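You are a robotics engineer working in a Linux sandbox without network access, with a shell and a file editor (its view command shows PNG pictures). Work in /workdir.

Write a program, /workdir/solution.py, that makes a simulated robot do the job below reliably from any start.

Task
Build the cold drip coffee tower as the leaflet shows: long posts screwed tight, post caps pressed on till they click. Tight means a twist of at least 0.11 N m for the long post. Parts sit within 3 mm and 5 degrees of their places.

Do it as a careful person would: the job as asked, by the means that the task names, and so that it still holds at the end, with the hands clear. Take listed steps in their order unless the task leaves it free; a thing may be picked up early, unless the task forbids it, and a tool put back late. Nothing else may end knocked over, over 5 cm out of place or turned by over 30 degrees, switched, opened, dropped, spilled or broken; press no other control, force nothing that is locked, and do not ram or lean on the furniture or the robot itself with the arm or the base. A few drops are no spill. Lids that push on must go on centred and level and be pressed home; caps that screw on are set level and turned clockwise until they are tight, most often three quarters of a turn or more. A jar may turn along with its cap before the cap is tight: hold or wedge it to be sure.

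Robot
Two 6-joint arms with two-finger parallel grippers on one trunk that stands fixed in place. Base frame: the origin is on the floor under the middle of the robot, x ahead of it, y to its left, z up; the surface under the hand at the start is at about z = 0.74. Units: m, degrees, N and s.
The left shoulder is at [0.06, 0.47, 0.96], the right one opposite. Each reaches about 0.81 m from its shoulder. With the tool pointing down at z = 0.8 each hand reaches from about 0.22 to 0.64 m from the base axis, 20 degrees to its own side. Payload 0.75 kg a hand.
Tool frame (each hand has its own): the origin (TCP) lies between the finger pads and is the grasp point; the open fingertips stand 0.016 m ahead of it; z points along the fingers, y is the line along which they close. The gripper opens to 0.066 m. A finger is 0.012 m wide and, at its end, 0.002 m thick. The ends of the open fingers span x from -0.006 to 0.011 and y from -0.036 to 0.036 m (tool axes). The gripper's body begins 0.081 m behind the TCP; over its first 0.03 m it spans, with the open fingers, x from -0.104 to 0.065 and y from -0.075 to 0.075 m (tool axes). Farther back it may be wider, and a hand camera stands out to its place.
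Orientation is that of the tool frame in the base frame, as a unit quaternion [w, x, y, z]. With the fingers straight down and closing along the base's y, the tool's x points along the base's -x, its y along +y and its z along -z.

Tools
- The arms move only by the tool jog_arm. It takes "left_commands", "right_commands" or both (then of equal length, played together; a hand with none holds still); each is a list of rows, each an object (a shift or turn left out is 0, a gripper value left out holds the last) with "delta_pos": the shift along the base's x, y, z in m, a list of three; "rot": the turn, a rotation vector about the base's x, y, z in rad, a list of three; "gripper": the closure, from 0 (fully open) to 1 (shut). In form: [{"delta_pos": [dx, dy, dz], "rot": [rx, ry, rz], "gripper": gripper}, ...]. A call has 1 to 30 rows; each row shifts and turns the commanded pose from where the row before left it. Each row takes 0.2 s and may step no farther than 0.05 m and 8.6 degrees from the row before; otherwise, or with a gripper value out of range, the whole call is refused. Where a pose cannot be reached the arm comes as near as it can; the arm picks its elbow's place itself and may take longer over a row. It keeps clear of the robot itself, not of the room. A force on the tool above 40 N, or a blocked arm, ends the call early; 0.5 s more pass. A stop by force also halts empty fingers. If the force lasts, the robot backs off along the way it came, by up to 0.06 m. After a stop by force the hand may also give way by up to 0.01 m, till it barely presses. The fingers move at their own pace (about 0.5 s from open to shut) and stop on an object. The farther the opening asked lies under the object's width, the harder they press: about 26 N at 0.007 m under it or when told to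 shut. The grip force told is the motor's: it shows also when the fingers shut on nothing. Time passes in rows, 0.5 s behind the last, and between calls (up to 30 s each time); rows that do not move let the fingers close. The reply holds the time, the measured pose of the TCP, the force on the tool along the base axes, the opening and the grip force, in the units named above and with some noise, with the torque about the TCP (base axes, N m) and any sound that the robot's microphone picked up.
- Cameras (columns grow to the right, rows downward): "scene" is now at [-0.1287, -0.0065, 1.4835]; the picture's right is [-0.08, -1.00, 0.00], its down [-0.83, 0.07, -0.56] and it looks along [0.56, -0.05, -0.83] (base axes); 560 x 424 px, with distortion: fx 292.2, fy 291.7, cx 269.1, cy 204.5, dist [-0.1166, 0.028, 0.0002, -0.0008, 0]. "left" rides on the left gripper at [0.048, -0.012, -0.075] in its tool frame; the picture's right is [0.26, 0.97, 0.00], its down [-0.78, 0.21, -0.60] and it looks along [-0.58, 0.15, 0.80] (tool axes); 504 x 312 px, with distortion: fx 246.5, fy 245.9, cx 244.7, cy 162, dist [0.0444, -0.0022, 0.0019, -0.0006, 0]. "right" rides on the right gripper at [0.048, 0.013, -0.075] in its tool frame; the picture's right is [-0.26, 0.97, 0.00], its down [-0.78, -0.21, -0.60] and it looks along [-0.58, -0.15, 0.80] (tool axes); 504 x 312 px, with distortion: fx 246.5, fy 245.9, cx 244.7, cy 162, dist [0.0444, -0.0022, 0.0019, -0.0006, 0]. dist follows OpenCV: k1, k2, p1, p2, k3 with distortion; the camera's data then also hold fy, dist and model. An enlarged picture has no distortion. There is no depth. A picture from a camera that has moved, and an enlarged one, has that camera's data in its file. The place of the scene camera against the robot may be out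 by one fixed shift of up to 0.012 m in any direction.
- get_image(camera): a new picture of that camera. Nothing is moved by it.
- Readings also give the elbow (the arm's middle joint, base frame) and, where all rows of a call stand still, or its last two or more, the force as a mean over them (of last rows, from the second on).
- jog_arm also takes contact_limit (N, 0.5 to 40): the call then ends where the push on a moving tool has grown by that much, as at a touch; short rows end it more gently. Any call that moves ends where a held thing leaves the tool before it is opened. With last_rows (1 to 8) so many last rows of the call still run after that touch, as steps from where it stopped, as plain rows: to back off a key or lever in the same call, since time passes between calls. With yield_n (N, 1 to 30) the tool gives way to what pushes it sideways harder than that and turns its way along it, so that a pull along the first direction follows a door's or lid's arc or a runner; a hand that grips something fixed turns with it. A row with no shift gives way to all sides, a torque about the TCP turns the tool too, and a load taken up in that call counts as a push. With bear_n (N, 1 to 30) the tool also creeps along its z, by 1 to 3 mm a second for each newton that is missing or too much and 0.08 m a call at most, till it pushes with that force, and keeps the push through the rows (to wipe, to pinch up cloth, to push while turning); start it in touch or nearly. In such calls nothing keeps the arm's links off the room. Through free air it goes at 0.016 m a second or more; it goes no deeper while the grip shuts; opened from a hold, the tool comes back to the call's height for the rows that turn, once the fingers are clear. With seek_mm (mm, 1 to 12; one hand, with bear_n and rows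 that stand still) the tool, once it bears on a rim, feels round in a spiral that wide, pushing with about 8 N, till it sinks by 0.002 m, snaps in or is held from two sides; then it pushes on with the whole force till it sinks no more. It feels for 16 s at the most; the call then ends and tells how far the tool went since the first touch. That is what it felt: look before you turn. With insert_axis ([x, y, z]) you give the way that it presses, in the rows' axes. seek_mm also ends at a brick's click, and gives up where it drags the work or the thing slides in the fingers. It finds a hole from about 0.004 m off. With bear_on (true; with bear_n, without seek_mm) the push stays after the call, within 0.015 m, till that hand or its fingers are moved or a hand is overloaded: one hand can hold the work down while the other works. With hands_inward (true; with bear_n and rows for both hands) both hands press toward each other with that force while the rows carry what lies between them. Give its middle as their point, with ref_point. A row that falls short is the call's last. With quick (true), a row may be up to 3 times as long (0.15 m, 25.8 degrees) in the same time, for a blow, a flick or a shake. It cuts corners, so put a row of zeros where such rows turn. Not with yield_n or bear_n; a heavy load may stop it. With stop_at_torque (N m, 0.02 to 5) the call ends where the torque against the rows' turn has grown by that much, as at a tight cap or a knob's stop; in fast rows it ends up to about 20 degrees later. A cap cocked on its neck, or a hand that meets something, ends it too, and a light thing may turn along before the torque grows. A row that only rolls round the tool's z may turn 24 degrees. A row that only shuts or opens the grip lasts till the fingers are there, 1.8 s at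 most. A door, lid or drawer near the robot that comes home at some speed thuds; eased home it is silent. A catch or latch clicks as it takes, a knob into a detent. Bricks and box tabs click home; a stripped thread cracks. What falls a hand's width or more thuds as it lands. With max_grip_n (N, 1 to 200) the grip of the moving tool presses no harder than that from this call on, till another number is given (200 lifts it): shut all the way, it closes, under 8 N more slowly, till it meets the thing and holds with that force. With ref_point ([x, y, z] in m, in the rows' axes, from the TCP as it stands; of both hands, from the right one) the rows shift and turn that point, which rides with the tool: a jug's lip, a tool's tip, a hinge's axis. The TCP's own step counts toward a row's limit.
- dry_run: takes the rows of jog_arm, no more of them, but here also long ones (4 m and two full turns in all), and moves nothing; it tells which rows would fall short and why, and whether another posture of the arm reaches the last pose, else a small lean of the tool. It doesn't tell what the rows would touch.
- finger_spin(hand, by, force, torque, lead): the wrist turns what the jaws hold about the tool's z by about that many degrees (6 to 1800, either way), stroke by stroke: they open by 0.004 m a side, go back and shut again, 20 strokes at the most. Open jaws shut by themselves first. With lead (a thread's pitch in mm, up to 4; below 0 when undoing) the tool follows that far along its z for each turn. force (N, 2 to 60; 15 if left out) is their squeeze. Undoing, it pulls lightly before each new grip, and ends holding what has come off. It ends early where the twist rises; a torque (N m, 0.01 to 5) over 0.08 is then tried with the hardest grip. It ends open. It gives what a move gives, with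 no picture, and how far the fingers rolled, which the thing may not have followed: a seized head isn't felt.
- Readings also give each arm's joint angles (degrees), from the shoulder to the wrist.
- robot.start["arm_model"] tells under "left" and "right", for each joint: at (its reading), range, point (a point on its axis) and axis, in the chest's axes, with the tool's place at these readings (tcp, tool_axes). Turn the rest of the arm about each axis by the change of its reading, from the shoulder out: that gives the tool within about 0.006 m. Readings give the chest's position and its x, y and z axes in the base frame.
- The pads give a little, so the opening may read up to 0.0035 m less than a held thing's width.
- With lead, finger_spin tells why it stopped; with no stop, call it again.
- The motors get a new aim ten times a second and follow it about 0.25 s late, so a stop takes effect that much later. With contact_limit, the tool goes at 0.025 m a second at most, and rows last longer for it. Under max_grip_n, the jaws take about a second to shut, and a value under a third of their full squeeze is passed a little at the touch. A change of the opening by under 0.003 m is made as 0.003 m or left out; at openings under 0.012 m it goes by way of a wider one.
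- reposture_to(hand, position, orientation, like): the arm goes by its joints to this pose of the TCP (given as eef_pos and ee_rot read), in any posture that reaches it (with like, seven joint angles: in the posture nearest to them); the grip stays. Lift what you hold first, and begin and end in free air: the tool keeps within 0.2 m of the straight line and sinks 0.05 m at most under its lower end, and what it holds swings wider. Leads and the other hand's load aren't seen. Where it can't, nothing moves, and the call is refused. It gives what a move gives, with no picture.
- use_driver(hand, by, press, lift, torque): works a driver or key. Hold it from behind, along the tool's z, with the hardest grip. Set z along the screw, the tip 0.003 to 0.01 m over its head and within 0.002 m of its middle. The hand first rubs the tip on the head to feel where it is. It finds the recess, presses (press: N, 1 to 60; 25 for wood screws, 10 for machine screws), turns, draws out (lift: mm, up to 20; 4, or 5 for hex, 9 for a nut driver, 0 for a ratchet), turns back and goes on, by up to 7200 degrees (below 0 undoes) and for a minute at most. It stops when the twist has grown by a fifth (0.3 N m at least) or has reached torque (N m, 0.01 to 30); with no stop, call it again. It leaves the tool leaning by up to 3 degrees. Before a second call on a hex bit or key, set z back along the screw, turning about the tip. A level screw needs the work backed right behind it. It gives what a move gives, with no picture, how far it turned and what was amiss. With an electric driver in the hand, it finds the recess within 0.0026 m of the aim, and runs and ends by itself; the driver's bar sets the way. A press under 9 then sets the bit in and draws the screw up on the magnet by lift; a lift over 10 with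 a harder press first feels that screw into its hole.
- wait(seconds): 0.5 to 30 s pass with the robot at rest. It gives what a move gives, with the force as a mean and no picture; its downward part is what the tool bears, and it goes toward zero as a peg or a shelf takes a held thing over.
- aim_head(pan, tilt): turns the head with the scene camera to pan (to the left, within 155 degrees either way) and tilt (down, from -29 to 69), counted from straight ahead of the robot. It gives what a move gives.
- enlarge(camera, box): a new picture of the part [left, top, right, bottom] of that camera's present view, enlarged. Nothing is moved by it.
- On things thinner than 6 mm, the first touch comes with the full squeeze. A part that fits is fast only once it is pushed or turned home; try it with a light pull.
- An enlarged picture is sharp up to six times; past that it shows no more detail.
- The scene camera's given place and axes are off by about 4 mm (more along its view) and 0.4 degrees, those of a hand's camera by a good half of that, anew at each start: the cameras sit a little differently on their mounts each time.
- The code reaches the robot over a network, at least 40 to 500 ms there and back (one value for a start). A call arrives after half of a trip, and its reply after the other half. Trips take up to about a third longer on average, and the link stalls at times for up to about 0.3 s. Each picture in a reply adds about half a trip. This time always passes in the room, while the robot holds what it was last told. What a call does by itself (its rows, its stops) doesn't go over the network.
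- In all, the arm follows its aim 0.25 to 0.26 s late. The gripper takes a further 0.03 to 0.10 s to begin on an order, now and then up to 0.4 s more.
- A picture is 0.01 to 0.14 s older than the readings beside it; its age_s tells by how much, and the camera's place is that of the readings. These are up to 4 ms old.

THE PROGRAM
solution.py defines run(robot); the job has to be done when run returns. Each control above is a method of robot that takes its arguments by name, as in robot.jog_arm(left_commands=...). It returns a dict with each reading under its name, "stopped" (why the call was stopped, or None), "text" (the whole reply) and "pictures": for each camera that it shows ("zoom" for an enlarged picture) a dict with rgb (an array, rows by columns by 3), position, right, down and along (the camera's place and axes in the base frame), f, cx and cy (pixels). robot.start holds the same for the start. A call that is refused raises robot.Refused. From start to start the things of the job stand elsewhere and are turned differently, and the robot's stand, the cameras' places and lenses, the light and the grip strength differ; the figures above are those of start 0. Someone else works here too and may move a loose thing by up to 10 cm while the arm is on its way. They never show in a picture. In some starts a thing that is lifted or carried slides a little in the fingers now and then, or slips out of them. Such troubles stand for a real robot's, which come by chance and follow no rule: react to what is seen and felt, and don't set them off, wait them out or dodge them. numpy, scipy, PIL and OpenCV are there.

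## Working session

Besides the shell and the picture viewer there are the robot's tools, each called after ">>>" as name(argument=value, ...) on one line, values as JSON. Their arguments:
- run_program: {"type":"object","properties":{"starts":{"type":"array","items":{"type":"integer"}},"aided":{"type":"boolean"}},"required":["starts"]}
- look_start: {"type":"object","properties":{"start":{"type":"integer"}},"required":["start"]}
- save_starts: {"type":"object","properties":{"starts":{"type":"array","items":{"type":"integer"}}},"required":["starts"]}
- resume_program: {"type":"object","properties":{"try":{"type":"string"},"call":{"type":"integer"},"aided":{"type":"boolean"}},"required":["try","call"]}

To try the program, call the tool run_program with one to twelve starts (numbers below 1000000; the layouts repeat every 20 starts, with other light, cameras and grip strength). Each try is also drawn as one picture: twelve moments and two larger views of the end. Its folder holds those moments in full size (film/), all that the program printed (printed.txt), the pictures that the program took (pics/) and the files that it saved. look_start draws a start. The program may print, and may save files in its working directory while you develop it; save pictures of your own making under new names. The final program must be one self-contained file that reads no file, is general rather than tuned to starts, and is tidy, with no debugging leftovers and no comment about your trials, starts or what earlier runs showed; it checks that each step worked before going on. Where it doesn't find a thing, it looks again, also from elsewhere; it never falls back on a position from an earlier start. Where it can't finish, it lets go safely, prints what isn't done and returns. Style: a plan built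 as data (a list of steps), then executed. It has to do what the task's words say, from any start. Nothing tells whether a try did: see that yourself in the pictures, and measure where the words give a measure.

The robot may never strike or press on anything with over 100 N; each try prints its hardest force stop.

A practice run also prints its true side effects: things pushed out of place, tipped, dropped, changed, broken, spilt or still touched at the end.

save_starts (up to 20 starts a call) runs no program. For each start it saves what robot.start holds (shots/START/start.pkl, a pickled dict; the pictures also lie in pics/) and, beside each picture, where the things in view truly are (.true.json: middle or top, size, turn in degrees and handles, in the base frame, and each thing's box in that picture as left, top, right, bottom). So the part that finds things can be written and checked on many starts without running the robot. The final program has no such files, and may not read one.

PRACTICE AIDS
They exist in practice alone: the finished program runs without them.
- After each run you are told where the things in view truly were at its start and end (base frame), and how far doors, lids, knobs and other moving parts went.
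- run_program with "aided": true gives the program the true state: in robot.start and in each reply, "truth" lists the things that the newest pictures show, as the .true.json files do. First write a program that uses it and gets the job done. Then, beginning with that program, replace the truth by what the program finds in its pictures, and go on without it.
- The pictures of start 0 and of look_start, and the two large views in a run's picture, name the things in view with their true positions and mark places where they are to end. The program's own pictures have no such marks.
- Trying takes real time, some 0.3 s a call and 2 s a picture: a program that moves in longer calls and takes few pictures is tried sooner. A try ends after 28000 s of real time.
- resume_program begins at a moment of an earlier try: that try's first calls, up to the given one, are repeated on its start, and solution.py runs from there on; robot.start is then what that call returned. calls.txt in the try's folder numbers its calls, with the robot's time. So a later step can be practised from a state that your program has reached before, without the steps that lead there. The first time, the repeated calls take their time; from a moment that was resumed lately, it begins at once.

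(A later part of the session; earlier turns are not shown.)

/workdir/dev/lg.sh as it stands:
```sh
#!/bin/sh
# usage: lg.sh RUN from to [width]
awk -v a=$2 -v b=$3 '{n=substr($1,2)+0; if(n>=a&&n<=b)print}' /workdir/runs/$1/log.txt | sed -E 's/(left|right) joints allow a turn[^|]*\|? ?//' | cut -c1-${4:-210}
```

>>> run_program(starts=[36,52,35,38,56,72])

```text
start 36: the program ran to its end; ended at 1347 s after 919 calls; force stops 0; side effects: none; picture: runs/022_start36/film.png
truly, at the start (base frame, m): drip tower base middle [0.42, -0.044, 0.765], turned -91.0 degrees; small carafe middle [0.366, 0.139, 0.781], turned 128.0 degrees; short post middle [0.468, -0.215, 0.794], turned -91.0 degrees; tower shelf middle [0.403, 0.328, 0.754], turned 27.0 degrees; short post middle [0.467, -0.275, 0.794], turned -91.0 degrees; tower shelf middle [0.516, -0.357, 0.753], turned -3.0 degrees; filter cup middle [0.262, 0.313, 0.776], turned 172.0 degrees; stem filter middle [0.319, 0.054, 0.779], turned 162.0 degrees; water cup middle [0.26, -0.115, 0.784], turned -129.0 degrees; wooden lid middle [0.262, -0.256, 0.762], turned 28.0 degrees; long post middle [0.472, 0.125, 0.806], turned -91.0 degrees; post cap middle [0.536, -0.087, 0.751], turned -172.0 degrees; long post middle [0.473, 0.185, 0.806], turned -91.0 degrees; post cap middle [0.501, -0.272, 0.757], turned 92.0 degrees; grey drying mat middle [0.375, -0.044, 0.749], turned -91.0 degrees; coffee tower leaflet middle [0.644, -0.058, 0.873], turned -90.0 degrees
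truly, at the end (base frame, m): drip tower base middle [0.414, -0.047, 0.765], turned -93.0 degrees; small carafe middle [0.414, -0.047, 0.798], turned 126.0 degrees; short post middle [0.418, 0.022, 0.918], turned -94.0 degrees; tower shelf middle [0.414, -0.048, 0.948], turned 87.0 degrees; short post middle [0.411, -0.117, 0.918], turned -95.0 degrees; tower shelf middle [0.415, -0.047, 0.866], turned 87.0 degrees; filter cup middle [0.416, -0.047, 0.88], turned -55.0 degrees; stem filter middle [0.416, -0.047, 0.887], turned 145.0 degrees; water cup middle [0.415, -0.047, 0.97], turned -170.0 degrees; wooden lid middle [0.415, -0.048, 1.013], turned -35.0 degrees; long post middle [0.418, 0.023, 0.829], turned -122.0 degrees; post cap middle [0.418, 0.022, 0.964], turned 180.0 degrees; long post middle [0.411, -0.117, 0.829], turned -3.0 degrees; post cap middle [0.411, -0.117, 0.964], turned 74.0 degrees
The tower is built.

start 52: the program ran to its end; ended at 1409 s after 986 calls; force stops 0; side effects: none; picture: runs/022_start52/film.png
truly, at the start (base frame, m): drip tower base middle [0.459, -0.106, 0.765], turned -91.0 degrees; small carafe middle [0.372, 0.055, 0.781], turned 149.0 degrees; short post middle [0.507, -0.277, 0.794], turned -91.0 degrees; tower shelf middle [0.512, 0.248, 0.754], turned 167.0 degrees; short post middle [0.506, -0.337, 0.794], turned -91.0 degrees; tower shelf middle [0.511, -0.441, 0.754], turned -17.0 degrees; filter cup middle [0.327, 0.227, 0.776], turned -66.0 degrees; stem filter middle [0.299, 0.15, 0.779], turned -91.0 degrees; water cup middle [0.413, -0.264, 0.784], turned 120.0 degrees; wooden lid middle [0.3, -0.219, 0.762], turned -110.0 degrees; long post middle [0.511, 0.063, 0.806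], turned -91.0 degrees; post cap middle [0.465, 0.162, 0.757], turned -122.0 degrees; long post middle [0.512, 0.123, 0.806], turned -91.0 degrees; post cap middle [0.576, -0.263, 0.751], turned -72.0 degrees; grey drying mat middle [0.414, -0.106, 0.749], turned -91.0 degrees; coffee tower leaflet middle [0.693, -0.084, 0.873], turned -93.0 degrees
truly, at the end (base frame, m): drip tower base middle [0.447, -0.111, 0.765], turned -86.0 degrees; small carafe middle [0.448, -0.111, 0.798], turned 137.0 degrees; short post middle [0.452, -0.181, 0.918], turned -117.0 degrees; tower shelf middle [0.447, -0.112, 0.948], turned 94.0 degrees; short post middle [0.443, -0.041, 0.918], turned -72.0 degrees; tower shelf middle [0.447, -0.112, 0.866], turned 94.0 degrees; filter cup middle [0.446, -0.112, 0.88], turned 23.0 degrees; stem filter middle [0.445, -0.113, 0.887], turned 124.0 degrees; water cup middle [0.446, -0.112, 0.97], turned 154.0 degrees; wooden lid middle [0.446, -0.113, 1.013], turned -166.0 degrees; long post middle [0.452, -0.181, 0.829], turned 2.0 degrees; post cap middle [0.443, -0.041, 0.964], turned 167.0 degrees; long post middle [0.443, -0.042, 0.829], turned -131.0 degrees; post cap middle [0.452, -0.181, 0.964], turned -55.0 degrees
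The tower is built.

start 35: the program ran to its end; ended at 1326 s after 877 calls; force stops 0; side effects: none; picture: runs/022_start35/film.png
truly, at the start (base frame, m): drip tower base middle [0.422, -0.043, 0.765], turned -89.0 degrees; small carafe middle [0.268, 0.085, 0.781], turned 141.0 degrees; short post middle [0.475, -0.212, 0.794], turned -89.0 degrees; tower shelf middle [0.365, 0.335, 0.753], turned 89.0 degrees; short post middle [0.476, -0.272, 0.794], turned -89.0 degrees; tower shelf middle [0.449, -0.418, 0.753], turned -179.0 degrees; filter cup middle [0.565, 0.283, 0.765], turned -87.0 degrees; stem filter middle [0.41, 0.128, 0.779], turned 82.0 degrees; water cup middle [0.281, -0.22, 0.784], turned -77.0 degrees; wooden lid middle [0.394, -0.287, 0.762], turned -107.0 degrees; long post middle [0.469, 0.128, 0.806], turned -89.0 degrees; post cap middle [0.428, -0.203, 0.757], turned 37.0 degrees; long post middle [0.468, 0.188, 0.806], turned -89.0 degrees; post cap middle [0.321, -0.366, 0.757], turned 1.0 degrees; grey drying mat middle [0.377, -0.044, 0.749], turned -89.0 degrees; coffee tower leaflet middle [0.643, -0.015, 0.873], turned -90.0 degrees
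truly, at the end (base frame, m): drip tower base middle [0.414, -0.039, 0.765], turned -90.0 degrees; small carafe middle [0.414, -0.039, 0.798], turned 79.0 degrees; short post middle [0.414, -0.109, 0.918], turned -76.0 degrees; tower shelf middle [0.414, -0.039, 0.948], turned -90.0 degrees; short post middle [0.415, 0.031, 0.918], turned -88.0 degrees; tower shelf middle [0.414, -0.039, 0.866], turned -90.0 degrees; filter cup middle [0.413, -0.039, 0.88], turned -60.0 degrees; stem filter middle [0.412, -0.039, 0.887], turned 84.0 degrees; water cup middle [0.414, -0.04, 0.97], turned -122.0 degrees; wooden lid middle [0.415, -0.041, 1.013], turned -33.0 degrees; long post middle [0.414, -0.109, 0.829], turned -14.0 degrees; post cap middle [0.415, 0.031, 0.964], turned 7.0 degrees; long post middle [0.414, 0.031, 0.829], turned -87.0 degrees; post cap middle [0.414, -0.109, 0.964], turned 167.0 degrees
put on: second cap: the cap is not where it was
The tower is built.

start 38: the program ran to its end; ended at 1250 s after 920 calls; force stops 0; side effects: none; picture: runs/022_start38/film.png
truly, at the start (base frame, m): drip tower base middle [0.37, -0.09, 0.765], turned -90.0 degrees; small carafe middle [0.248, 0.034, 0.781], turned -86.0 degrees; short post middle [0.42, -0.26, 0.794], turned -90.0 degrees; tower shelf middle [0.301, 0.29, 0.753], turned -38.0 degrees; short post middle [0.42, -0.32, 0.794], turned -90.0 degrees; tower shelf middle [0.422, -0.453, 0.754], turned 173.0 degrees; filter cup middle [0.342, 0.154, 0.776], turned 59.0 degrees; stem filter middle [0.442, 0.255, 0.779], turned 92.0 degrees; water cup middle [0.219, -0.197, 0.784], turned -95.0 degrees; wooden lid middle [0.298, -0.337, 0.762], turned -177.0 degrees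; long post middle [0.42, 0.08, 0.806], turned -90.0 degrees; post cap middle [0.46, -0.171, 0.757], turned -82.0 degrees; long post middle [0.42, 0.14, 0.806], turned -90.0 degrees; post cap middle [0.368, -0.288, 0.757], turned -57.0 degrees; grey drying mat middle [0.325, -0.09, 0.749], turned -90.0 degrees; coffee tower leaflet middle [0.597, -0.02, 0.873], turned -91.0 degrees
truly, at the end (base frame, m): drip tower base middle [0.373, -0.073, 0.765], turned -86.0 degrees; small carafe middle [0.372, -0.073, 0.798], turned 171.0 degrees; short post middle [0.377, -0.142, 0.918], turned -76.0 degrees; tower shelf middle [0.372, -0.073, 0.948], turned 94.0 degrees; short post middle [0.368, -0.003, 0.918], turned -71.0 degrees; tower shelf middle [0.373, -0.073, 0.866], turned -86.0 degrees; filter cup middle [0.372, -0.074, 0.88], turned 65.0 degrees; stem filter middle [0.371, -0.075, 0.887], turned 87.0 degrees; water cup middle [0.373, -0.073, 0.97], turned 57.0 degrees; wooden lid middle [0.372, -0.074, 1.013], turned -144.0 degrees; long post middle [0.377, -0.142, 0.829], turned -131.0 degrees; post cap middle [0.377, -0.142, 0.964], turned -1.0 degrees; long post middle [0.368, -0.003, 0.829], turned -102.0 degrees; post cap middle [0.368, -0.003, 0.964], turned 38.0 degrees
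put on: stem filter: the base is not where it was
The tower is built.

start 56: the program ran to its end; ended at 2123 s after 781 calls; force stops 0; side effects: none; picture: runs/022_start56/film.png
truly, at the start (base frame, m): drip tower base middle [0.42, -0.044, 0.765], turned -91.0 degrees; small carafe middle [0.366, 0.139, 0.781], turned 128.0 degrees; short post middle [0.468, -0.215, 0.794], turned -91.0 degrees; tower shelf middle [0.403, 0.328, 0.754], turned 27.0 degrees; short post middle [0.467, -0.275, 0.794], turned -91.0 degrees; tower shelf middle [0.516, -0.357, 0.753], turned -3.0 degrees; filter cup middle [0.262, 0.313, 0.776], turned 172.0 degrees; stem filter middle [0.319, 0.054, 0.779], turned 162.0 degrees; water cup middle [0.26, -0.115, 0.784], turned -129.0 degrees; wooden lid middle [0.262, -0.256, 0.762], turned 28.0 degrees; long post middle [0.472, 0.125, 0.806], turned -91.0 degrees; post cap middle [0.536, -0.087, 0.751], turned -172.0 degrees; long post middle [0.473, 0.185, 0.806], turned -91.0 degrees; post cap middle [0.501, -0.272, 0.757], turned 92.0 degrees; grey drying mat middle [0.375, -0.044, 0.749], turned -91.0 degrees; coffee tower leaflet middle [0.644, -0.058, 0.873], turned -90.0 degrees
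truly, at the end (base frame, m): drip tower base middle [0.413, -0.042, 0.765], turned -91.0 degrees; small carafe middle [0.413, -0.041, 0.798], turned 134.0 degrees; short post middle [0.468, -0.215, 0.794], turned -91.0 degrees; tower shelf middle [0.403, 0.328, 0.754], turned 27.0 degrees; short post middle [0.467, -0.275, 0.794], turned -91.0 degrees; tower shelf middle [0.414, -0.042, 0.866], turned 89.0 degrees; filter cup middle [0.421, -0.044, 0.891], turned -166.0 degrees; stem filter middle [0.305, -0.326, 0.779], turned 135.0 degrees; water cup middle [0.26, -0.115, 0.784], turned -129.0 degrees; wooden lid middle [0.262, -0.256, 0.762], turned 28.0 degrees; long post middle [0.412, -0.112, 0.829], turned -1.0 degrees; post cap middle [0.29, -0.055, 0.759], turned 136.0 degrees; long post middle [0.414, 0.028, 0.829], turned -91.0 degrees; post cap middle [0.501, -0.272, 0.757], turned 92.0 degrees
put on: stem filter: a pose is out of reach of the right arm
put on: filter cup: no filter cup is in sight
put on: filter cup: no filter cup is in sight
put on: filter cup: no filter cup is in sight
put on: filter cup: no filter cup is in sight
put on: filter cup: no filter cup is in sight
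put on: filter cup: the filter cup is not where it was
Not done: put on: filter cup; put on: stem filter; put on: first short post; put on: second short post; put on: upper shelf; put on: first cap; press home: first cap; put on: second cap; press home: second cap; put on: water cup; put on: lid; inspect: tower

start 72: the program ran to its end; ended at 1285 s after 1066 calls; force stops 0; side effects: none; picture: runs/022_start72/film.png
truly, at the start (base frame, m): drip tower base middle [0.459, -0.106, 0.765], turned -91.0 degrees; small carafe middle [0.372, 0.055, 0.781], turned 149.0 degrees; short post middle [0.507, -0.277, 0.794], turned -91.0 degrees; tower shelf middle [0.512, 0.248, 0.754], turned 167.0 degrees; short post middle [0.506, -0.337, 0.794], turned -91.0 degrees; tower shelf middle [0.511, -0.441, 0.754], turned -17.0 degrees; filter cup middle [0.327, 0.227, 0.776], turned -66.0 degrees; stem filter middle [0.299, 0.15, 0.779], turned -91.0 degrees; water cup middle [0.413, -0.264, 0.784], turned 120.0 degrees; wooden lid middle [0.3, -0.219, 0.762], turned -110.0 degrees; long post middle [0.511, 0.063, 0.806], turned -91.0 degrees; post cap middle [0.465, 0.162, 0.757], turned -122.0 degrees; long post middle [0.512, 0.123, 0.806], turned -91.0 degrees; post cap middle [0.576, -0.263, 0.751], turned -72.0 degrees; grey drying mat middle [0.414, -0.106, 0.749], turned -91.0 degrees; coffee tower leaflet middle [0.693, -0.084, 0.873], turned -93.0 degrees
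truly, at the end (base frame, m): drip tower base middle [0.442, -0.12, 0.765], turned -82.0 degrees; small carafe middle [0.443, -0.12, 0.798], turned 143.0 degrees; short post middle [0.453, -0.19, 0.918], turned -38.0 degrees; tower shelf middle [0.442, -0.121, 0.948], turned 98.0 degrees; short post middle [0.433, -0.051, 0.918], turned -69.0 degrees; tower shelf middle [0.442, -0.12, 0.866], turned 98.0 degrees; filter cup middle [0.441, -0.121, 0.88], turned 12.0 degrees; stem filter middle [0.44, -0.121, 0.887], turned -123.0 degrees; water cup middle [0.442, -0.122, 0.97], turned 128.0 degrees; wooden lid middle [0.441, -0.122, 1.013], turned -176.0 degrees; long post middle [0.452, -0.19, 0.829], turned 23.0 degrees; post cap middle [0.433, -0.051, 0.964], turned 169.0 degrees; long post middle [0.433, -0.051, 0.829], turned -111.0 degrees; post cap middle [0.453, -0.19, 0.964], turned 156.0 degrees
put on: stem filter: the stem filter is not where it was
The tower is built.
```

```bash
cd /workdir; grep -nE "LEG|SETBACK|DOUBT|EXAMINED" runs/022_start56/log.txt | cut -c1-200 | head -24
```

```text
46:[54 123] EXAMINED True None [541.33 -91.32 749.  ] [ 0.57 -0.42 -0.71]
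50:[54 123] LEG cap right RELAY cost 37.4 grasp lean 160 from [536. -87. 756.] [ 47.  61.  50. -29.  61. -68.] to [299. -49. 764.] [ 67.  56.  60. -15.  86.  -7.]
84:[92 188] LEG long post left  cost 0.1 grasp lean 10 from [479. 181. 746.] [-34.  35.  88.  -3.  48.  13.] to [427.  22. 772.] [-51.  46.  61.   1.  63.  -6.]
176:[205 355] LEG long post left  cost 2.9 grasp lean 40 from [475. 124. 747.] [-26.  57.  53. -38.  86. -63.] to [ 422. -113.  775.] [-65.  57.  47.  31.  46. 128.]
289:[358 596] LEG carafe left  cost 2.1 grasp lean 10 from [367. 137. 745.] [-47.  28. 104.   0.  38.  -3.] to [415. -43. 763.] [-56.  61.  36.   2.  73. -11.]
340:[406 667] LEG shelf right  cost 0.1 grasp lean 10 from [ 517. -357.  750.] [15. 37. 94. -3. 44. 20.] to [415. -41. 859.] [ 48.  40.  64.   7.  68. -44.]
392:[455 732] LEG filter cup left  cost 1.9 grasp lean 20 from [263. 314. 741.] [-22.  12. 141. -36.  36. 130.] to [415. -40. 851.] [-53.  47.  50.  -9.  65.  26.]
440:[500 795] LEG stem filter right  cost 2.1 grasp lean 10 from [320.  54. 746.] [64. 50. 59. -1. 61.  4.] to [416. -40. 855.] [51. 37. 62. -1. 71.  7.]
514:[553 901] SETBACK put on: stem filter a pose is out of reach of the right arm
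517:[564 912] DOUBT filter cup 0.1892619 127
518:[564 912] DOUBT filter cup 0.34494606 142
555:[606 1137] SETBACK put on: filter cup no filter cup is in sight
582:[641 1345] SETBACK put on: filter cup no filter cup is in sight
609:[676 1551] SETBACK put on: filter cup no filter cup is in sight
636:[711 1757] SETBACK put on: filter cup no filter cup is in sight
663:[745 1963] SETBACK put on: filter cup no filter cup is in sight
675:[763 2043] EXAMINED False None [ 385.   -152.57  771.24] [0.49 0.85 0.18]
678:[765 2052] EXAMINED False None [ 384.98 -152.57  771.25] [0.49 0.85 0.18]
681:[767 2062] EXAMINED False None [ 384.99 -152.58  771.24] [0.49 0.85 0.18]
684:[769 2070] EXAMINED False None [ 385.   -152.58  771.23] [0.49 0.85 0.18]
687:[771 2080] EXAMINED False None [ 384.99 -152.56  771.2 ] [0.49 0.85 0.18]
690:[774 2095] EXAMINED False None [ 384.99 -152.56  771.2 ] [0.49 0.85 0.18]
692:[774 2095] LEG filter cup right RELAY cost 19.5 grasp lean 110 from [ 371. -176.  766.] [ 33.  32. 112.  64.  30. -81.] to [291.   7. 772.] [ 63.  45.  79.  14.  39. -37.]
696:[777 2111] SETBACK put on: filter cup the filter cup is not where it was
```

View /workdir/runs/022_start56/film.png

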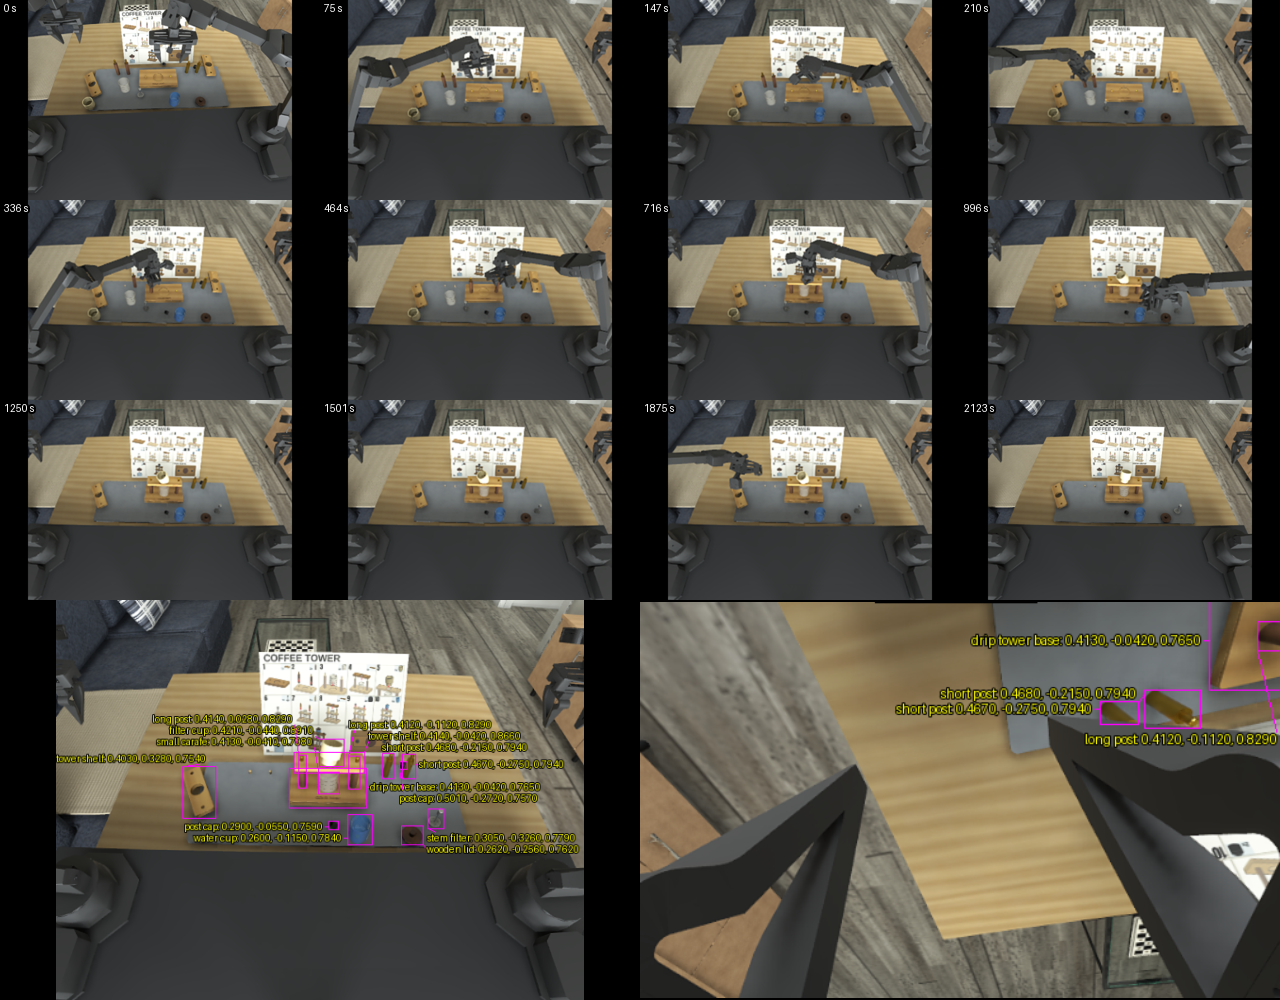

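```bash
cd /workdir && ls runs | tail -15 && wc -l src/*.py && sh dev/lg.sh 022_start56 440 570 220
```

```text
018_start12
018_start13
018_start14
020_start15
020_start16
020_start17
020_start18
020_start19
020_start32
022_start35
022_start36
022_start38
022_start52
022_start56
022_start72
   219 src/a_geometry.py
   195 src/b_parts.py
   154 src/c_world.py
   291 src/d_vision.py
   232 src/e_search.py
   276 src/f_planning.py
   229 src/g_motion.py
   352 src/h_skills.py
   386 src/j_plan.py
  2334 total
[440 719] look right 251 !*longpo:0.50/39/0.4 !carafe:0.35/28/1.6 stemfi:0.84/31/1.6 !*shelf:0.98/139/5.7
[440 719] look scene 1488 *shelf:0.99/145/4.5
[440 719] down [ 0.41 -0.12  0.04  0.46  0.14  0.76]
[444 726]   move right 5 q [ 48  37  62   5  75 -45] dq [-0.12  0.64 -0.47  0.2   0.39 -0.31] dp [ 0.5 -0.1 -3.7] w ----++ F [ 1  0 -7] 
[445 726] look scene 1488 *base:1.00/121/0.5 *shelf:0.98/187/0.5 *longpo:0.91/46/0.6 *longpo:1.00/46/0.4
[446 726] look right 304 *longpo:0.87/38/0.9 *shelf:0.99/143/2.0 *base:1.00/21/0.5 carafe:0.87/32/0.5 stemfi:0.74/42/1.4
[446 726] SEATED? lower shelf [ 0.29 -0.37  0.35] 0.5 None
[446 726] STEP put on: filter cup cpu 100
[447 732]   move right 17 q [  1 -19  99  -2 100  -1] dq [ 0.92  0.49 -2.09 -0.76  1.05  0.56] dp [3.2 1.5 8.7] w --+-++ F [10  1  5] 
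[455 732] look scene 1400 mat:0.94/114/1.1 leafle:0.97/32/3.1 base:1.00/116/0.5 shelf:0.99/215/0.3 shelf:0.99/277/0.7 longpo:0.94/46/0.1 longpo:0.91/46/0.3 shortp:0.93/97/0.6 shortp:0.90/97/0.7 waterc:0.94/160/0.8 carafe
[455 732] SURVEY lost [] tower 5 base [414 -42 763] | filter  [263 314 769] | stem fi [320  54 776] | short p [ 469 -274  795] | short p [ 470 -214  794] | shelf [404 329 747] t7 | cap [ 503 -272  758] | cap [291 -55 758
[455 732] SEATED? filter cup [ 352.2   157.14 -109.29] 0.4 None
[455 732] LEG filter cup left  cost 1.9 grasp lean 20 from [263. 314. 741.] [-22.  12. 141. -36.  36. 130.] to [415. -40. 851.] [-53.  47.  50.  -9.  65.  26.]
[456 745]   move left 22 q [-18   0 141 -29  45 122] dq [ 0.14 -1.01  0.88  0.45 -0.37 -0.76] dp [-2.6  3.   1. ] w -++--+ F [4 0 3] 
[457 745] look scene 1526 *filter:0.98/180/0.3
[458 745] look left 421 *filter:0.96/171/3.0 shelf:0.96/48/2.1
[459 748]   move left 2 q [-19   2 140 -30  44 122] dq [ 0.16 -0.26 -0.09  0.59  0.64 -0.7 ] dp [-0.7  1.4  1.4] w -+---+ F [-7  3  3] 
[460 750]   move left 4 q [-21   9 142 -36  37 129] dq [ 0.35  0.31  0.05 -0.64 -0.14  1.45] dp [ 0.5  0.5 -1.2] w -++--+ F [3 0 5] 
[461 750] look scene 1526 *filter:0.96/167/0.6
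[462 750] look left 345 *filter:0.94/158/1.2 shelf:1.00/28/0.7
[463 753]   move left 4 q [-22  10 142 -37  35 128] dq [-0.11 -0.09 -0.01  0.16  0.07 -0.45] dp [-0.3 -0.3  0.4] w -++--- F [3 0 5] 
[465 755] look scene 1526 
[466 755] look left 333 shelf:0.93/29/0.9 *filter:0.94/155/1.2
[466 755] look scene 1526 *filter:0.96/139/0.5
[467 758]   move left 5 q [-23   7 142 -34  37 124] dq [-0.27  0.03  0.1   0.47 -0.28 -0.48] dp [-0.7  0.4 -0.9] w ---++- F [ 0  0 -9] 
[468 760]   move left 3 q [-22   3 141 -31  42 121] dq [ 0.1   0.53 -0.13 -0.3  -0.06  0.49] dp [ 0.3 -0.2 -1.7] w +--++- F [ -2   0 -10] 
[469 760] look scene 1510 
[470 760] look left 333 shelf:0.96/53/1.1 *filter:0.94/155/0.5
[470 760] look scene 1510 *filter:0.99/142/1.0
[470 760] picked [ 0.2  -0.04  0.23  0.95 -0.32 -0.04] 0.0504 None
[471 766]   move left 18 q [-53  46  43  -9  71  24] dq [-0.18  1.1  -1.23  0.16 -0.01 -0.05] dp [ 1.  -3.7 -4.2] w --+--+ F [ 15 -20   4] 
[472 766] look scene 1485 *base:1.00/117/0.3 *shelf:1.00/170/0.3
[473 766] look left 293 *shelf:0.92/66/0.8 *filter:0.96/153/5.1
[473 766] look scene 1485 *filter:0.83/68/3.2
[474 768]   move left 3 q [-53  46  46  -9  69  24] dq [0.04 0.45 0.01 0.17 0.13 0.03] dp [ 0.4  1.1 -5.2] w +-+--+ F [ 19 -25   2] 
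[475 768] look scene 1486 *base:1.00/117/0.3 *shelf:0.99/158/0.3
[476 768] look left 293 *shelf:0.95/44/0.9 *base:1.00/14/0.6 *filter:0.89/155/3.0
[476 768] look scene 1486 *filter:0.90/68/1.8
[477 771]   move left 2 q [-53  45  47 -10  68  24] dq [ 0.1  -0.23  0.43 -0.17 -0.34 -0.2 ] dp [0.3 0.5 0.2] w +-+--+ F [ 18 -24   1] 
[478 772]   move left 2 q [-53  45  47  -9  68  24] dq [ 0.03 -0.25  0.13  0.21 -0.13  0.04] dp [0.9 0.5 1.9] w -+++-+ F [ 4 -4  5] 
[479 774]   move left 1 q [-53  46  48 -10  68  24] dq [-0.05 -0.12  0.46 -0.39 -0.35  0.41] dp [-1.6 -0.7 -1.1] w -++--+ F [-7  9  0] 
[480 775]   move left 1 q [-53  46  47  -9  68  24] dq [-0.07 -0.01 -0.1   0.16  0.18 -0.08] dp [-0.4  0.   0.5] w -+-++- F [-15  18  -5] 
[480 775] aligned [ 0.05 -0.14 -0.03 -0.12  0.32 23.05]
[481 777]   move left 6 q [-53  46  49 -10  66  24] dq [ 0.1  -0.09  0.08  0.01 -0.02  0.11] dp [0.8 0.7 0.5] w +++--+ F [ 4 -6  4] 
[481 777] stage 12 [-0.05 -0.04 -0.    1.16 -0.06 12.53]
[482 780]   move left 9 q [-53  46  51 -10  63  25] dq [ 0.1  -0.4  -0.07 -0.13  0.02 -0.02] dp [ 1.  -0.1  4.8] w -++--+ F [ 6 -7  7] 
[482 780] stage -5 [-0.42  0.19  0.14  0.46 -1.12 -0.18]
[484 781] look scene 1488 *base:1.00/116/0.3 *shelf:1.00/129/0.3
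[485 781] look left 293 *shelf:1.00/29/2.1 *base:1.00/15/1.0 *filter:0.97/116/3.0
[485 781] look scene 1488 *filter:0.85/26/0.4
[485 781] down [-0.31  0.14  0.27  0.54 -0.95  0.1 ]
[489 788]   move left 6 q [-52  41  52  -9  68  24] dq [-0.01  0.19 -0.39  0.05  0.23 -0.14] dp [ 0.4 -0.4  0.2] w +-+0++ F [ 12 -18  -1] 
[490 788] look scene 1488 *base:1.00/117/0.3 *shelf:0.99/137/0.4 *filter:0.85/83/0.5
[491 788] look left 364 longpo:0.84/32/1.7 *shelf:0.81/67/1.5 *filter:0.97/134/1.1 *base:1.00/16/0.9
[491 788] SEATED? filter cup [ 0.13 -1.1  -0.31] 0.6 None
[491 788] STEP put on: stem filter cpu 107
[492 795]   move left 19 q [  0 -21  99  -1  99  -1] dq [-0.24  0.49 -2.09  0.28  1.01 -0.02] dp [ 3.1 -0.1  8.7] w +-+++- F [ 8 -1  5] 
[500 795] look scene 1400 mat:0.95/120/1.0 leafle:0.97/31/3.4 base:1.00/114/0.5 shelf:0.99/136/0.3 shelf:0.99/277/0.6 longpo:0.96/46/0.2 longpo:0.91/46/0.4 shortp:0.94/97/0.4 shortp:0.92/97/0.6 waterc:0.95/160/0.8 carafe
[500 795] SURVEY lost [] tower 6 base [414 -42 763] | stem fi [320  55 777] | short p [ 469 -274  795] | short p [ 470 -214  794] | shelf [403 329 749] t7 | cap [ 503 -272  758] | cap [291 -55 758] t135 | water c [ 262 -
[500 795] SEATED? stem filter [  92.44   97.5  -109.45] 0.5 None
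[500 795] LEG stem filter right  cost 2.1 grasp lean 10 from [320.  54. 746.] [64. 50. 59. -1. 61.  4.] to [416. -40. 855.] [51. 37. 62. -1. 71.  7.]
[501 809]   move right 25 q [65 45 60 -3 66  3] dq [ 0.37  0.1   0.38 -0.06 -0.27  0.2 ] dp [-3.6  0.6 -3. ] w +++--+ F [2 4 5] 
[503 810] look scene 1730 *stemfi:0.93/128/0.3
[504 810] look right 547 *stemfi:0.85/164/1.5 base:0.97/30/0.2
[505 813]   move right 1 q [64 45 60 -2 65  3] dq [-0.16 -0.31  0.75  0.09 -0.51  0.35] dp [ 0.6 -1.7 -0.9] w -+-+-- F [ -8 -14   2] 
[506 815]   move right 4 q [64 49 59 -3 62  3] dq [-0.08 -0.03  0.17 -0.03  0.02 -0.23] dp [ 0.4 -1.2 -0.7] w ++---- F [ -8 -16   2] 
[507 815] look scene 1730 *stemfi:0.89/71/0.2
[508 815] look right 457 *stemfi:0.93/163/1.2 base:1.00/22/0.5
[509 818]   move right 4 q [64 50 58 -3 62  3] dq [-0.01  0.07 -0.38 -0.13  0.37 -0.15] dp [0.7 0.2 1.2] w ++---+ F [ -8 -18   2] 
[510 819]   move right 1 q [64 50 59 -2 61  3] dq [ 0.02  0.07 -0.24  0.21 -0.13 -0.13] dp [-0.2  1.7  0.6] w +-++-+ F [ 8 17 -3] 
[511 820]   move right 1 q [64 50 59 -3 61  3] dq [ 0.01  0.03  0.46 -0.22 -0.12 -0.06] dp [-0.4 -2.1 -2.8] w +-+-++ F [ 8 15 -5] 
[513 821] look scene 1730 
[514 821] look right 438 base:1.00/20/0.6 *stemfi:0.96/140/1.1
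[514 821] look scene 1730 *stemfi:0.84/63/0.4
[515 825]   move right 5 q [64 49 59 -3 63  3] dq [-0.01  0.39  0.06  0.19 -0.01 -0.06] dp [-1.  -0.9 -4.4] w +---++ F [ 0  1 -8] 
[516 826]   move right 3 q [64 48 57 -3 67  3] dq [ 0.    0.37 -1.01  0.12  0.73  0.07] dp [0.3 1.6 1.6] w +---++ F [ 1  2 -8] 
[517 826] look scene 1710 
[518 826] look right 436 base:1.00/35/0.4 *stemfi:0.92/140/1.5
[518 826] look scene 1710 *stemfi:0.89/73/0.4
[518 826] picked [-0.27  0.04  0.03 -0.53 -2.31 -2.66] 0.0125 None
[519 831]   move right 11 q [51 36 50 -3 84  5] dq [-0.25  0.57 -1.34  0.06  0.33 -0.23] dp [3.8 1.2 2.1] w --+--+ F [17 22  5] 
[520 831] look scene 1485 *base:1.00/121/0.3 *filter:0.98/107/0.2
[521 831] look right 351 longpo:0.94/34/1.1 shelf:1.00/63/1.3 *filter:0.94/105/0.6 *stemfi:0.94/139/0.5
[521 831] look scene 1485 *stemfi:0.99/108/1.1
[522 834]   move right 5 q [52 35 54 -3 81  6] dq [ 0.33 -0.2   0.53 -0.23 -0.43  0.43] dp [-2.1  1.3 -0.9] w +-+--+ F [17 20  4] 
[523 834] look scene 1485 *base:1.00/122/0.5 *filter:0.96/104/0.3
[524 834] look right 351 longpo:0.85/34/0.2 shelf:0.99/67/0.9 *filter:0.99/110/0.4 *stemfi:0.89/142/1.3
[524 834] look scene 1485 *stemfi:0.96/107/0.5
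[525 837]   move right 2 q [51 35 55 -3 80  6] dq [ 0.2  -0.3   0.49 -0.02 -0.36  0.45] dp [-1.8  0.8  0.2] w -+++-- F [5 7 4] 
[526 838]   move right 2 q [51 35 55 -3 81  5] dq [-0.02 -0.09 -0.22  0.02  0.28 -0.4 ] dp [-0.1 -0.3  2. ] w -+++-- F [-3 -2  2] 
[527 840]   move right 1 q [51 35 55 -3 81  5] dq [-0.1   0.28 -0.34  0.17  0.33 -0.12] dp [ 0.3 -0.2 -1. ] w -+++-+ F [1 2 4] 
[527 840] aligned [-0.19  0.24  0.01  0.1  -0.27 53.02]
[528 842]   move right 5 q [51 35 56 -3 78  5] dq [-0.14  0.13 -0.53 -0.06  0.26  0.01] dp [ 1.8 -0.2  1.6] w +-+--+ F [14 16  4] 
[528 842] stage 44 [ 0.1  -0.11 -0.15  1.95  0.4  45.11]
[529 844]   move right 7 q [51 35 59 -3 76  6] dq [-0.03 -0.18 -0.17 -0.21  0.02  0.21] dp [ 1.1 -0.2  2.7] w +-+--+ F [13 16  3] 
[529 844] stage 32 [ 0.24 -0.29 -0.22  1.49  0.42 34.25]
[530 847]   move right 12 q [51 36 62 -3 72  6] dq [ 0.06 -0.29  0.19 -0.26 -0.21  0.43] dp [ 0.3 -0.1  1.9] w ++++-- F [2 3 4] 
[530 847] stage 12 [ 0.23 -0.3  -0.32  0.61  0.24 13.43]
[531 850]   move right 10 q [51 36 64 -3 70  6] dq [ 0.05 -0.72  0.37 -0.12 -0.16  0.35] dp [-0.4 -0.3  5. ] w -+++-- F [3 5 7] 
[531 850] stage -5 [ 0.47 -0.26 -0.27  0.    0.13  0.07]
[533 852] look scene 1488 *base:1.00/122/0.4 *filter:0.96/80/0.3
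[534 852] look right 333 shelf:1.00/71/0.8 *filter:0.99/84/0.8 carafe:1.00/20/0.7 longpo:0.97/32/0.6 MOVED *stemfi:0.89/72/1.5
[534 852] look scene 1488 *stemfi:0.87/15/0.6
[534 852] down [ 5.59 -4.33 -0.22  2.61  2.86  2.87]
[535 858]   move right 19 q [51 35 56 -3 79  5] dq [-0.06  0.3  -0.65  0.04  0.49 -0.34] dp [0.8 0.2 0.6] w 0--++- F [ 0 -1 -7] 
[536 859]   move right 2 q [51 43 39 -1 94  5] dq [-0.03  0.05 -0.39 -0.14  0.11  0.33] dp [1.1 0.  1.6] w -+-++- F [-16 -20  -7] 
[537 859] look scene 1485 *base:1.00/125/0.3 !*filter:0.21/128/0.9
[538 859] look right 351 longpo:0.85/34/0.4 shelf:1.00/72/3.6 !*filter:0.30/110/1.0 !*stemfi:0.70/141/12.3
[538 859] look scene 1485 MOVED *stemfi:0.81/102/2.1
[539 863]   move right 7 q [50 38 50  1 85  4] dq [ 0.03  0.41 -0.43 -0.06  0.34  0.41] dp [ 0.2  0.3 -1.7] w --++-- F [18 21  3] 
[540 865]   move right 1 q [50 38 52  1 84  4] dq [-0.13 -0.05  0.25  0.18 -0.24 -0.16] dp [ 0.5 -0.4 -0.8] w --++-- F [18 20  3] 
[540 865] aligned [ 0.11  0.13  0.02  0.42 -0.16 53.71]
[541 867]   move right 6 q [50 37 54  1 81  4] dq [-0.02 -0.61  0.92 -0.18 -0.56 -0.33] dp [-0.2 -1.5  0.9] w +++--+ F [5 6 4] 
[541 867] stage 44 [ 0.15 -0.31  0.29  0.48 -1.42 44.43]
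[542 869]   move right 7 q [50 37 56  1 79  4] dq [-0.21 -0.83  0.74 -0.23 -0.76 -0.2 ] dp [ 2.3 -1.8  4.2] w ++++-+ F [10 11  8] 
[542 869] stage 32 [ 0.68 -0.6  -0.04  3.24 -0.45 35.76]
[543 873]   move right 13 q [50 36 59  1 76  3] dq [-0.27 -2.27  0.51 -0.14 -0.44 -0.23] dp [ 2.8 -1.5 19.3] w ++++-+ F [ 7  6 19] 
[543 873] stage 12 [ 1.95 -1.09 -0.04  4.14  1.23 31.02]
[544 879]   move right 25 q [50 38 57  1 79  4] dq [-0.13 -0.82  0.69  0.08 -0.71 -0.26] dp [ 0.8 -0.5  4.3] w ++-+++ F [4 4 5] 
[544 879] wiggled [ 0.01  0.04  0.09  0.29 -1.67 28.81]
[545 883]   move right 17 q [50 38 61  1 73  3] dq [-0.08 -1.64  0.4   0.05 -0.56 -0.37] dp [ 1.5  0.8 13.9] w ++++-+ F [ 6  8 15] 
[545 883] stage -5 [ 1.65 -0.77  0.25  2.    2.8   9.07]
[546 889]   move right 25 q [50 38 60  1 75  3] dq [-0.05 -1.12  0.89 -0.19 -0.85 -0.43] dp [ 0.9 -0.6  6.2] w ++--++ F [-3 -5  3] 
[546 889] wiggled [ 0.14 -0.34  0.37  0.62 -1.88  8.8 ]
[547 895]   move right 25 q [50 38 60  1 75  3] dq [-0.29 -1.18  0.94  0.03 -0.7  -0.36] dp [ 1.7 -2.2  6.4] w ++-+++ F [ -7 -10   0] 
[547 895] wiggled [ 0.09 -0.07  0.03  1.6  -3.22  8.73]
[548 900]   move right 17 q [50 37 52  1 84  3] dq [ 0.   -0.53  0.11 -0.04  0.22 -0.48] dp [-0.7 -1.   4.3] w +---++ F [-5 -5 -7] 
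[549 901]   move right 2 q [50 38 51  1 85  4] dq [-0.19 -0.13  0.69 -0.02 -0.49 -0.1 ] dp [ 1.1 -1.7 -2.4] w ++--++ F [-14 -18  -5] 
[550 901] look scene 1485 *base:1.00/126/0.4 !*filter:0.28/105/1.9
[551 901] look right 324 longpo:0.89/35/0.4 shelf:1.00/71/2.1 !*filter:0.37/103/1.0 longpo:0.87/15/1.2 !*stemfi:0.60/137/17.2
[551 901] look scene 1485 !*stemfi:0.67/68/41.2
[552 901] look scene 1485 *base:1.00/124/0.3 !*filter:0.27/104/1.6
[553 901] look right 324 longpo:0.88/34/0.1 shelf:1.00/74/0.3 !*filter:0.40/109/2.9 !longpo:0.80/15/0.6 *stemfi:0.64/97/5.3
[553 901] look scene 1485 !*stemfi:0.65/122/26.3
[553 901] SETBACK put on: stem filter a pose is out of reach of the right arm
[555 906] STEP put on: stem filter cpu 117
[556 912]   move right 23 q [  1 -20 100  -2 100  -1] dq [ 0.28  0.09 -1.18 -0.08  0.53  0.48] dp [1.5 1.  5.7] w --+--+ F [9 0 6] 
[564 912] DOUBT filter cup 0.1892619 127
[564 912] DOUBT filter cup 0.34494606 142
[564 912] look scene 1400 mat:0.95/121/0.9 !leafle:0.91/33/4.2 base:1.00/123/0.2 shelf:0.74/228/0.7 shelf:0.99/277/0.7 longpo:0.96/46/0.1 longpo:0.91/47/0.3 shortp:0.94/97/0.4 shortp:0.93/97/0.7 waterc:0.93/160/0.9 caraf
[564 912] SURVEY lost ['filter cup'] tower 5 base [414 -42 763] | stem fi [ 322 -467 1074] t26 | short p [ 469 -274  795] | short p [ 469 -214  794] | shelf [403 329 749] t7 | cap [ 502 -272  758] | cap [290 -55 758] t13
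[565 935]   move right 10 q [ 34  17 113  -6  75   3] dq [ 0.05 -0.81  1.05  0.25 -0.69 -0.15] dp [-3.3 -0.8  0.4] w +++--+ F [2 2 4] 
[566 935] look scene 1628 
[567 935] look right 618 lid:0.86/36/0.9 MOVED *stemfi:0.76/128/3.7
[567 935] look scene 1628 !*stemfi:0.38/166/14.4
[568 939]   move right 5 q [ 32  19 113  -3  69   0] dq [ 0.17  0.24 -0.29 -0.21  0.57  0.15] dp [-0.4 -0.   0.3] w -+++-- F [3 2 4] 
[569 941]   move right 6 q [ 32  20 114  -3  67   0] dq [-0.11 -0.08  0.09  0.12 -0.11 -0.21] dp [ 0.  -0.2  0. ] w -+++-- F [2 3 4] 
```

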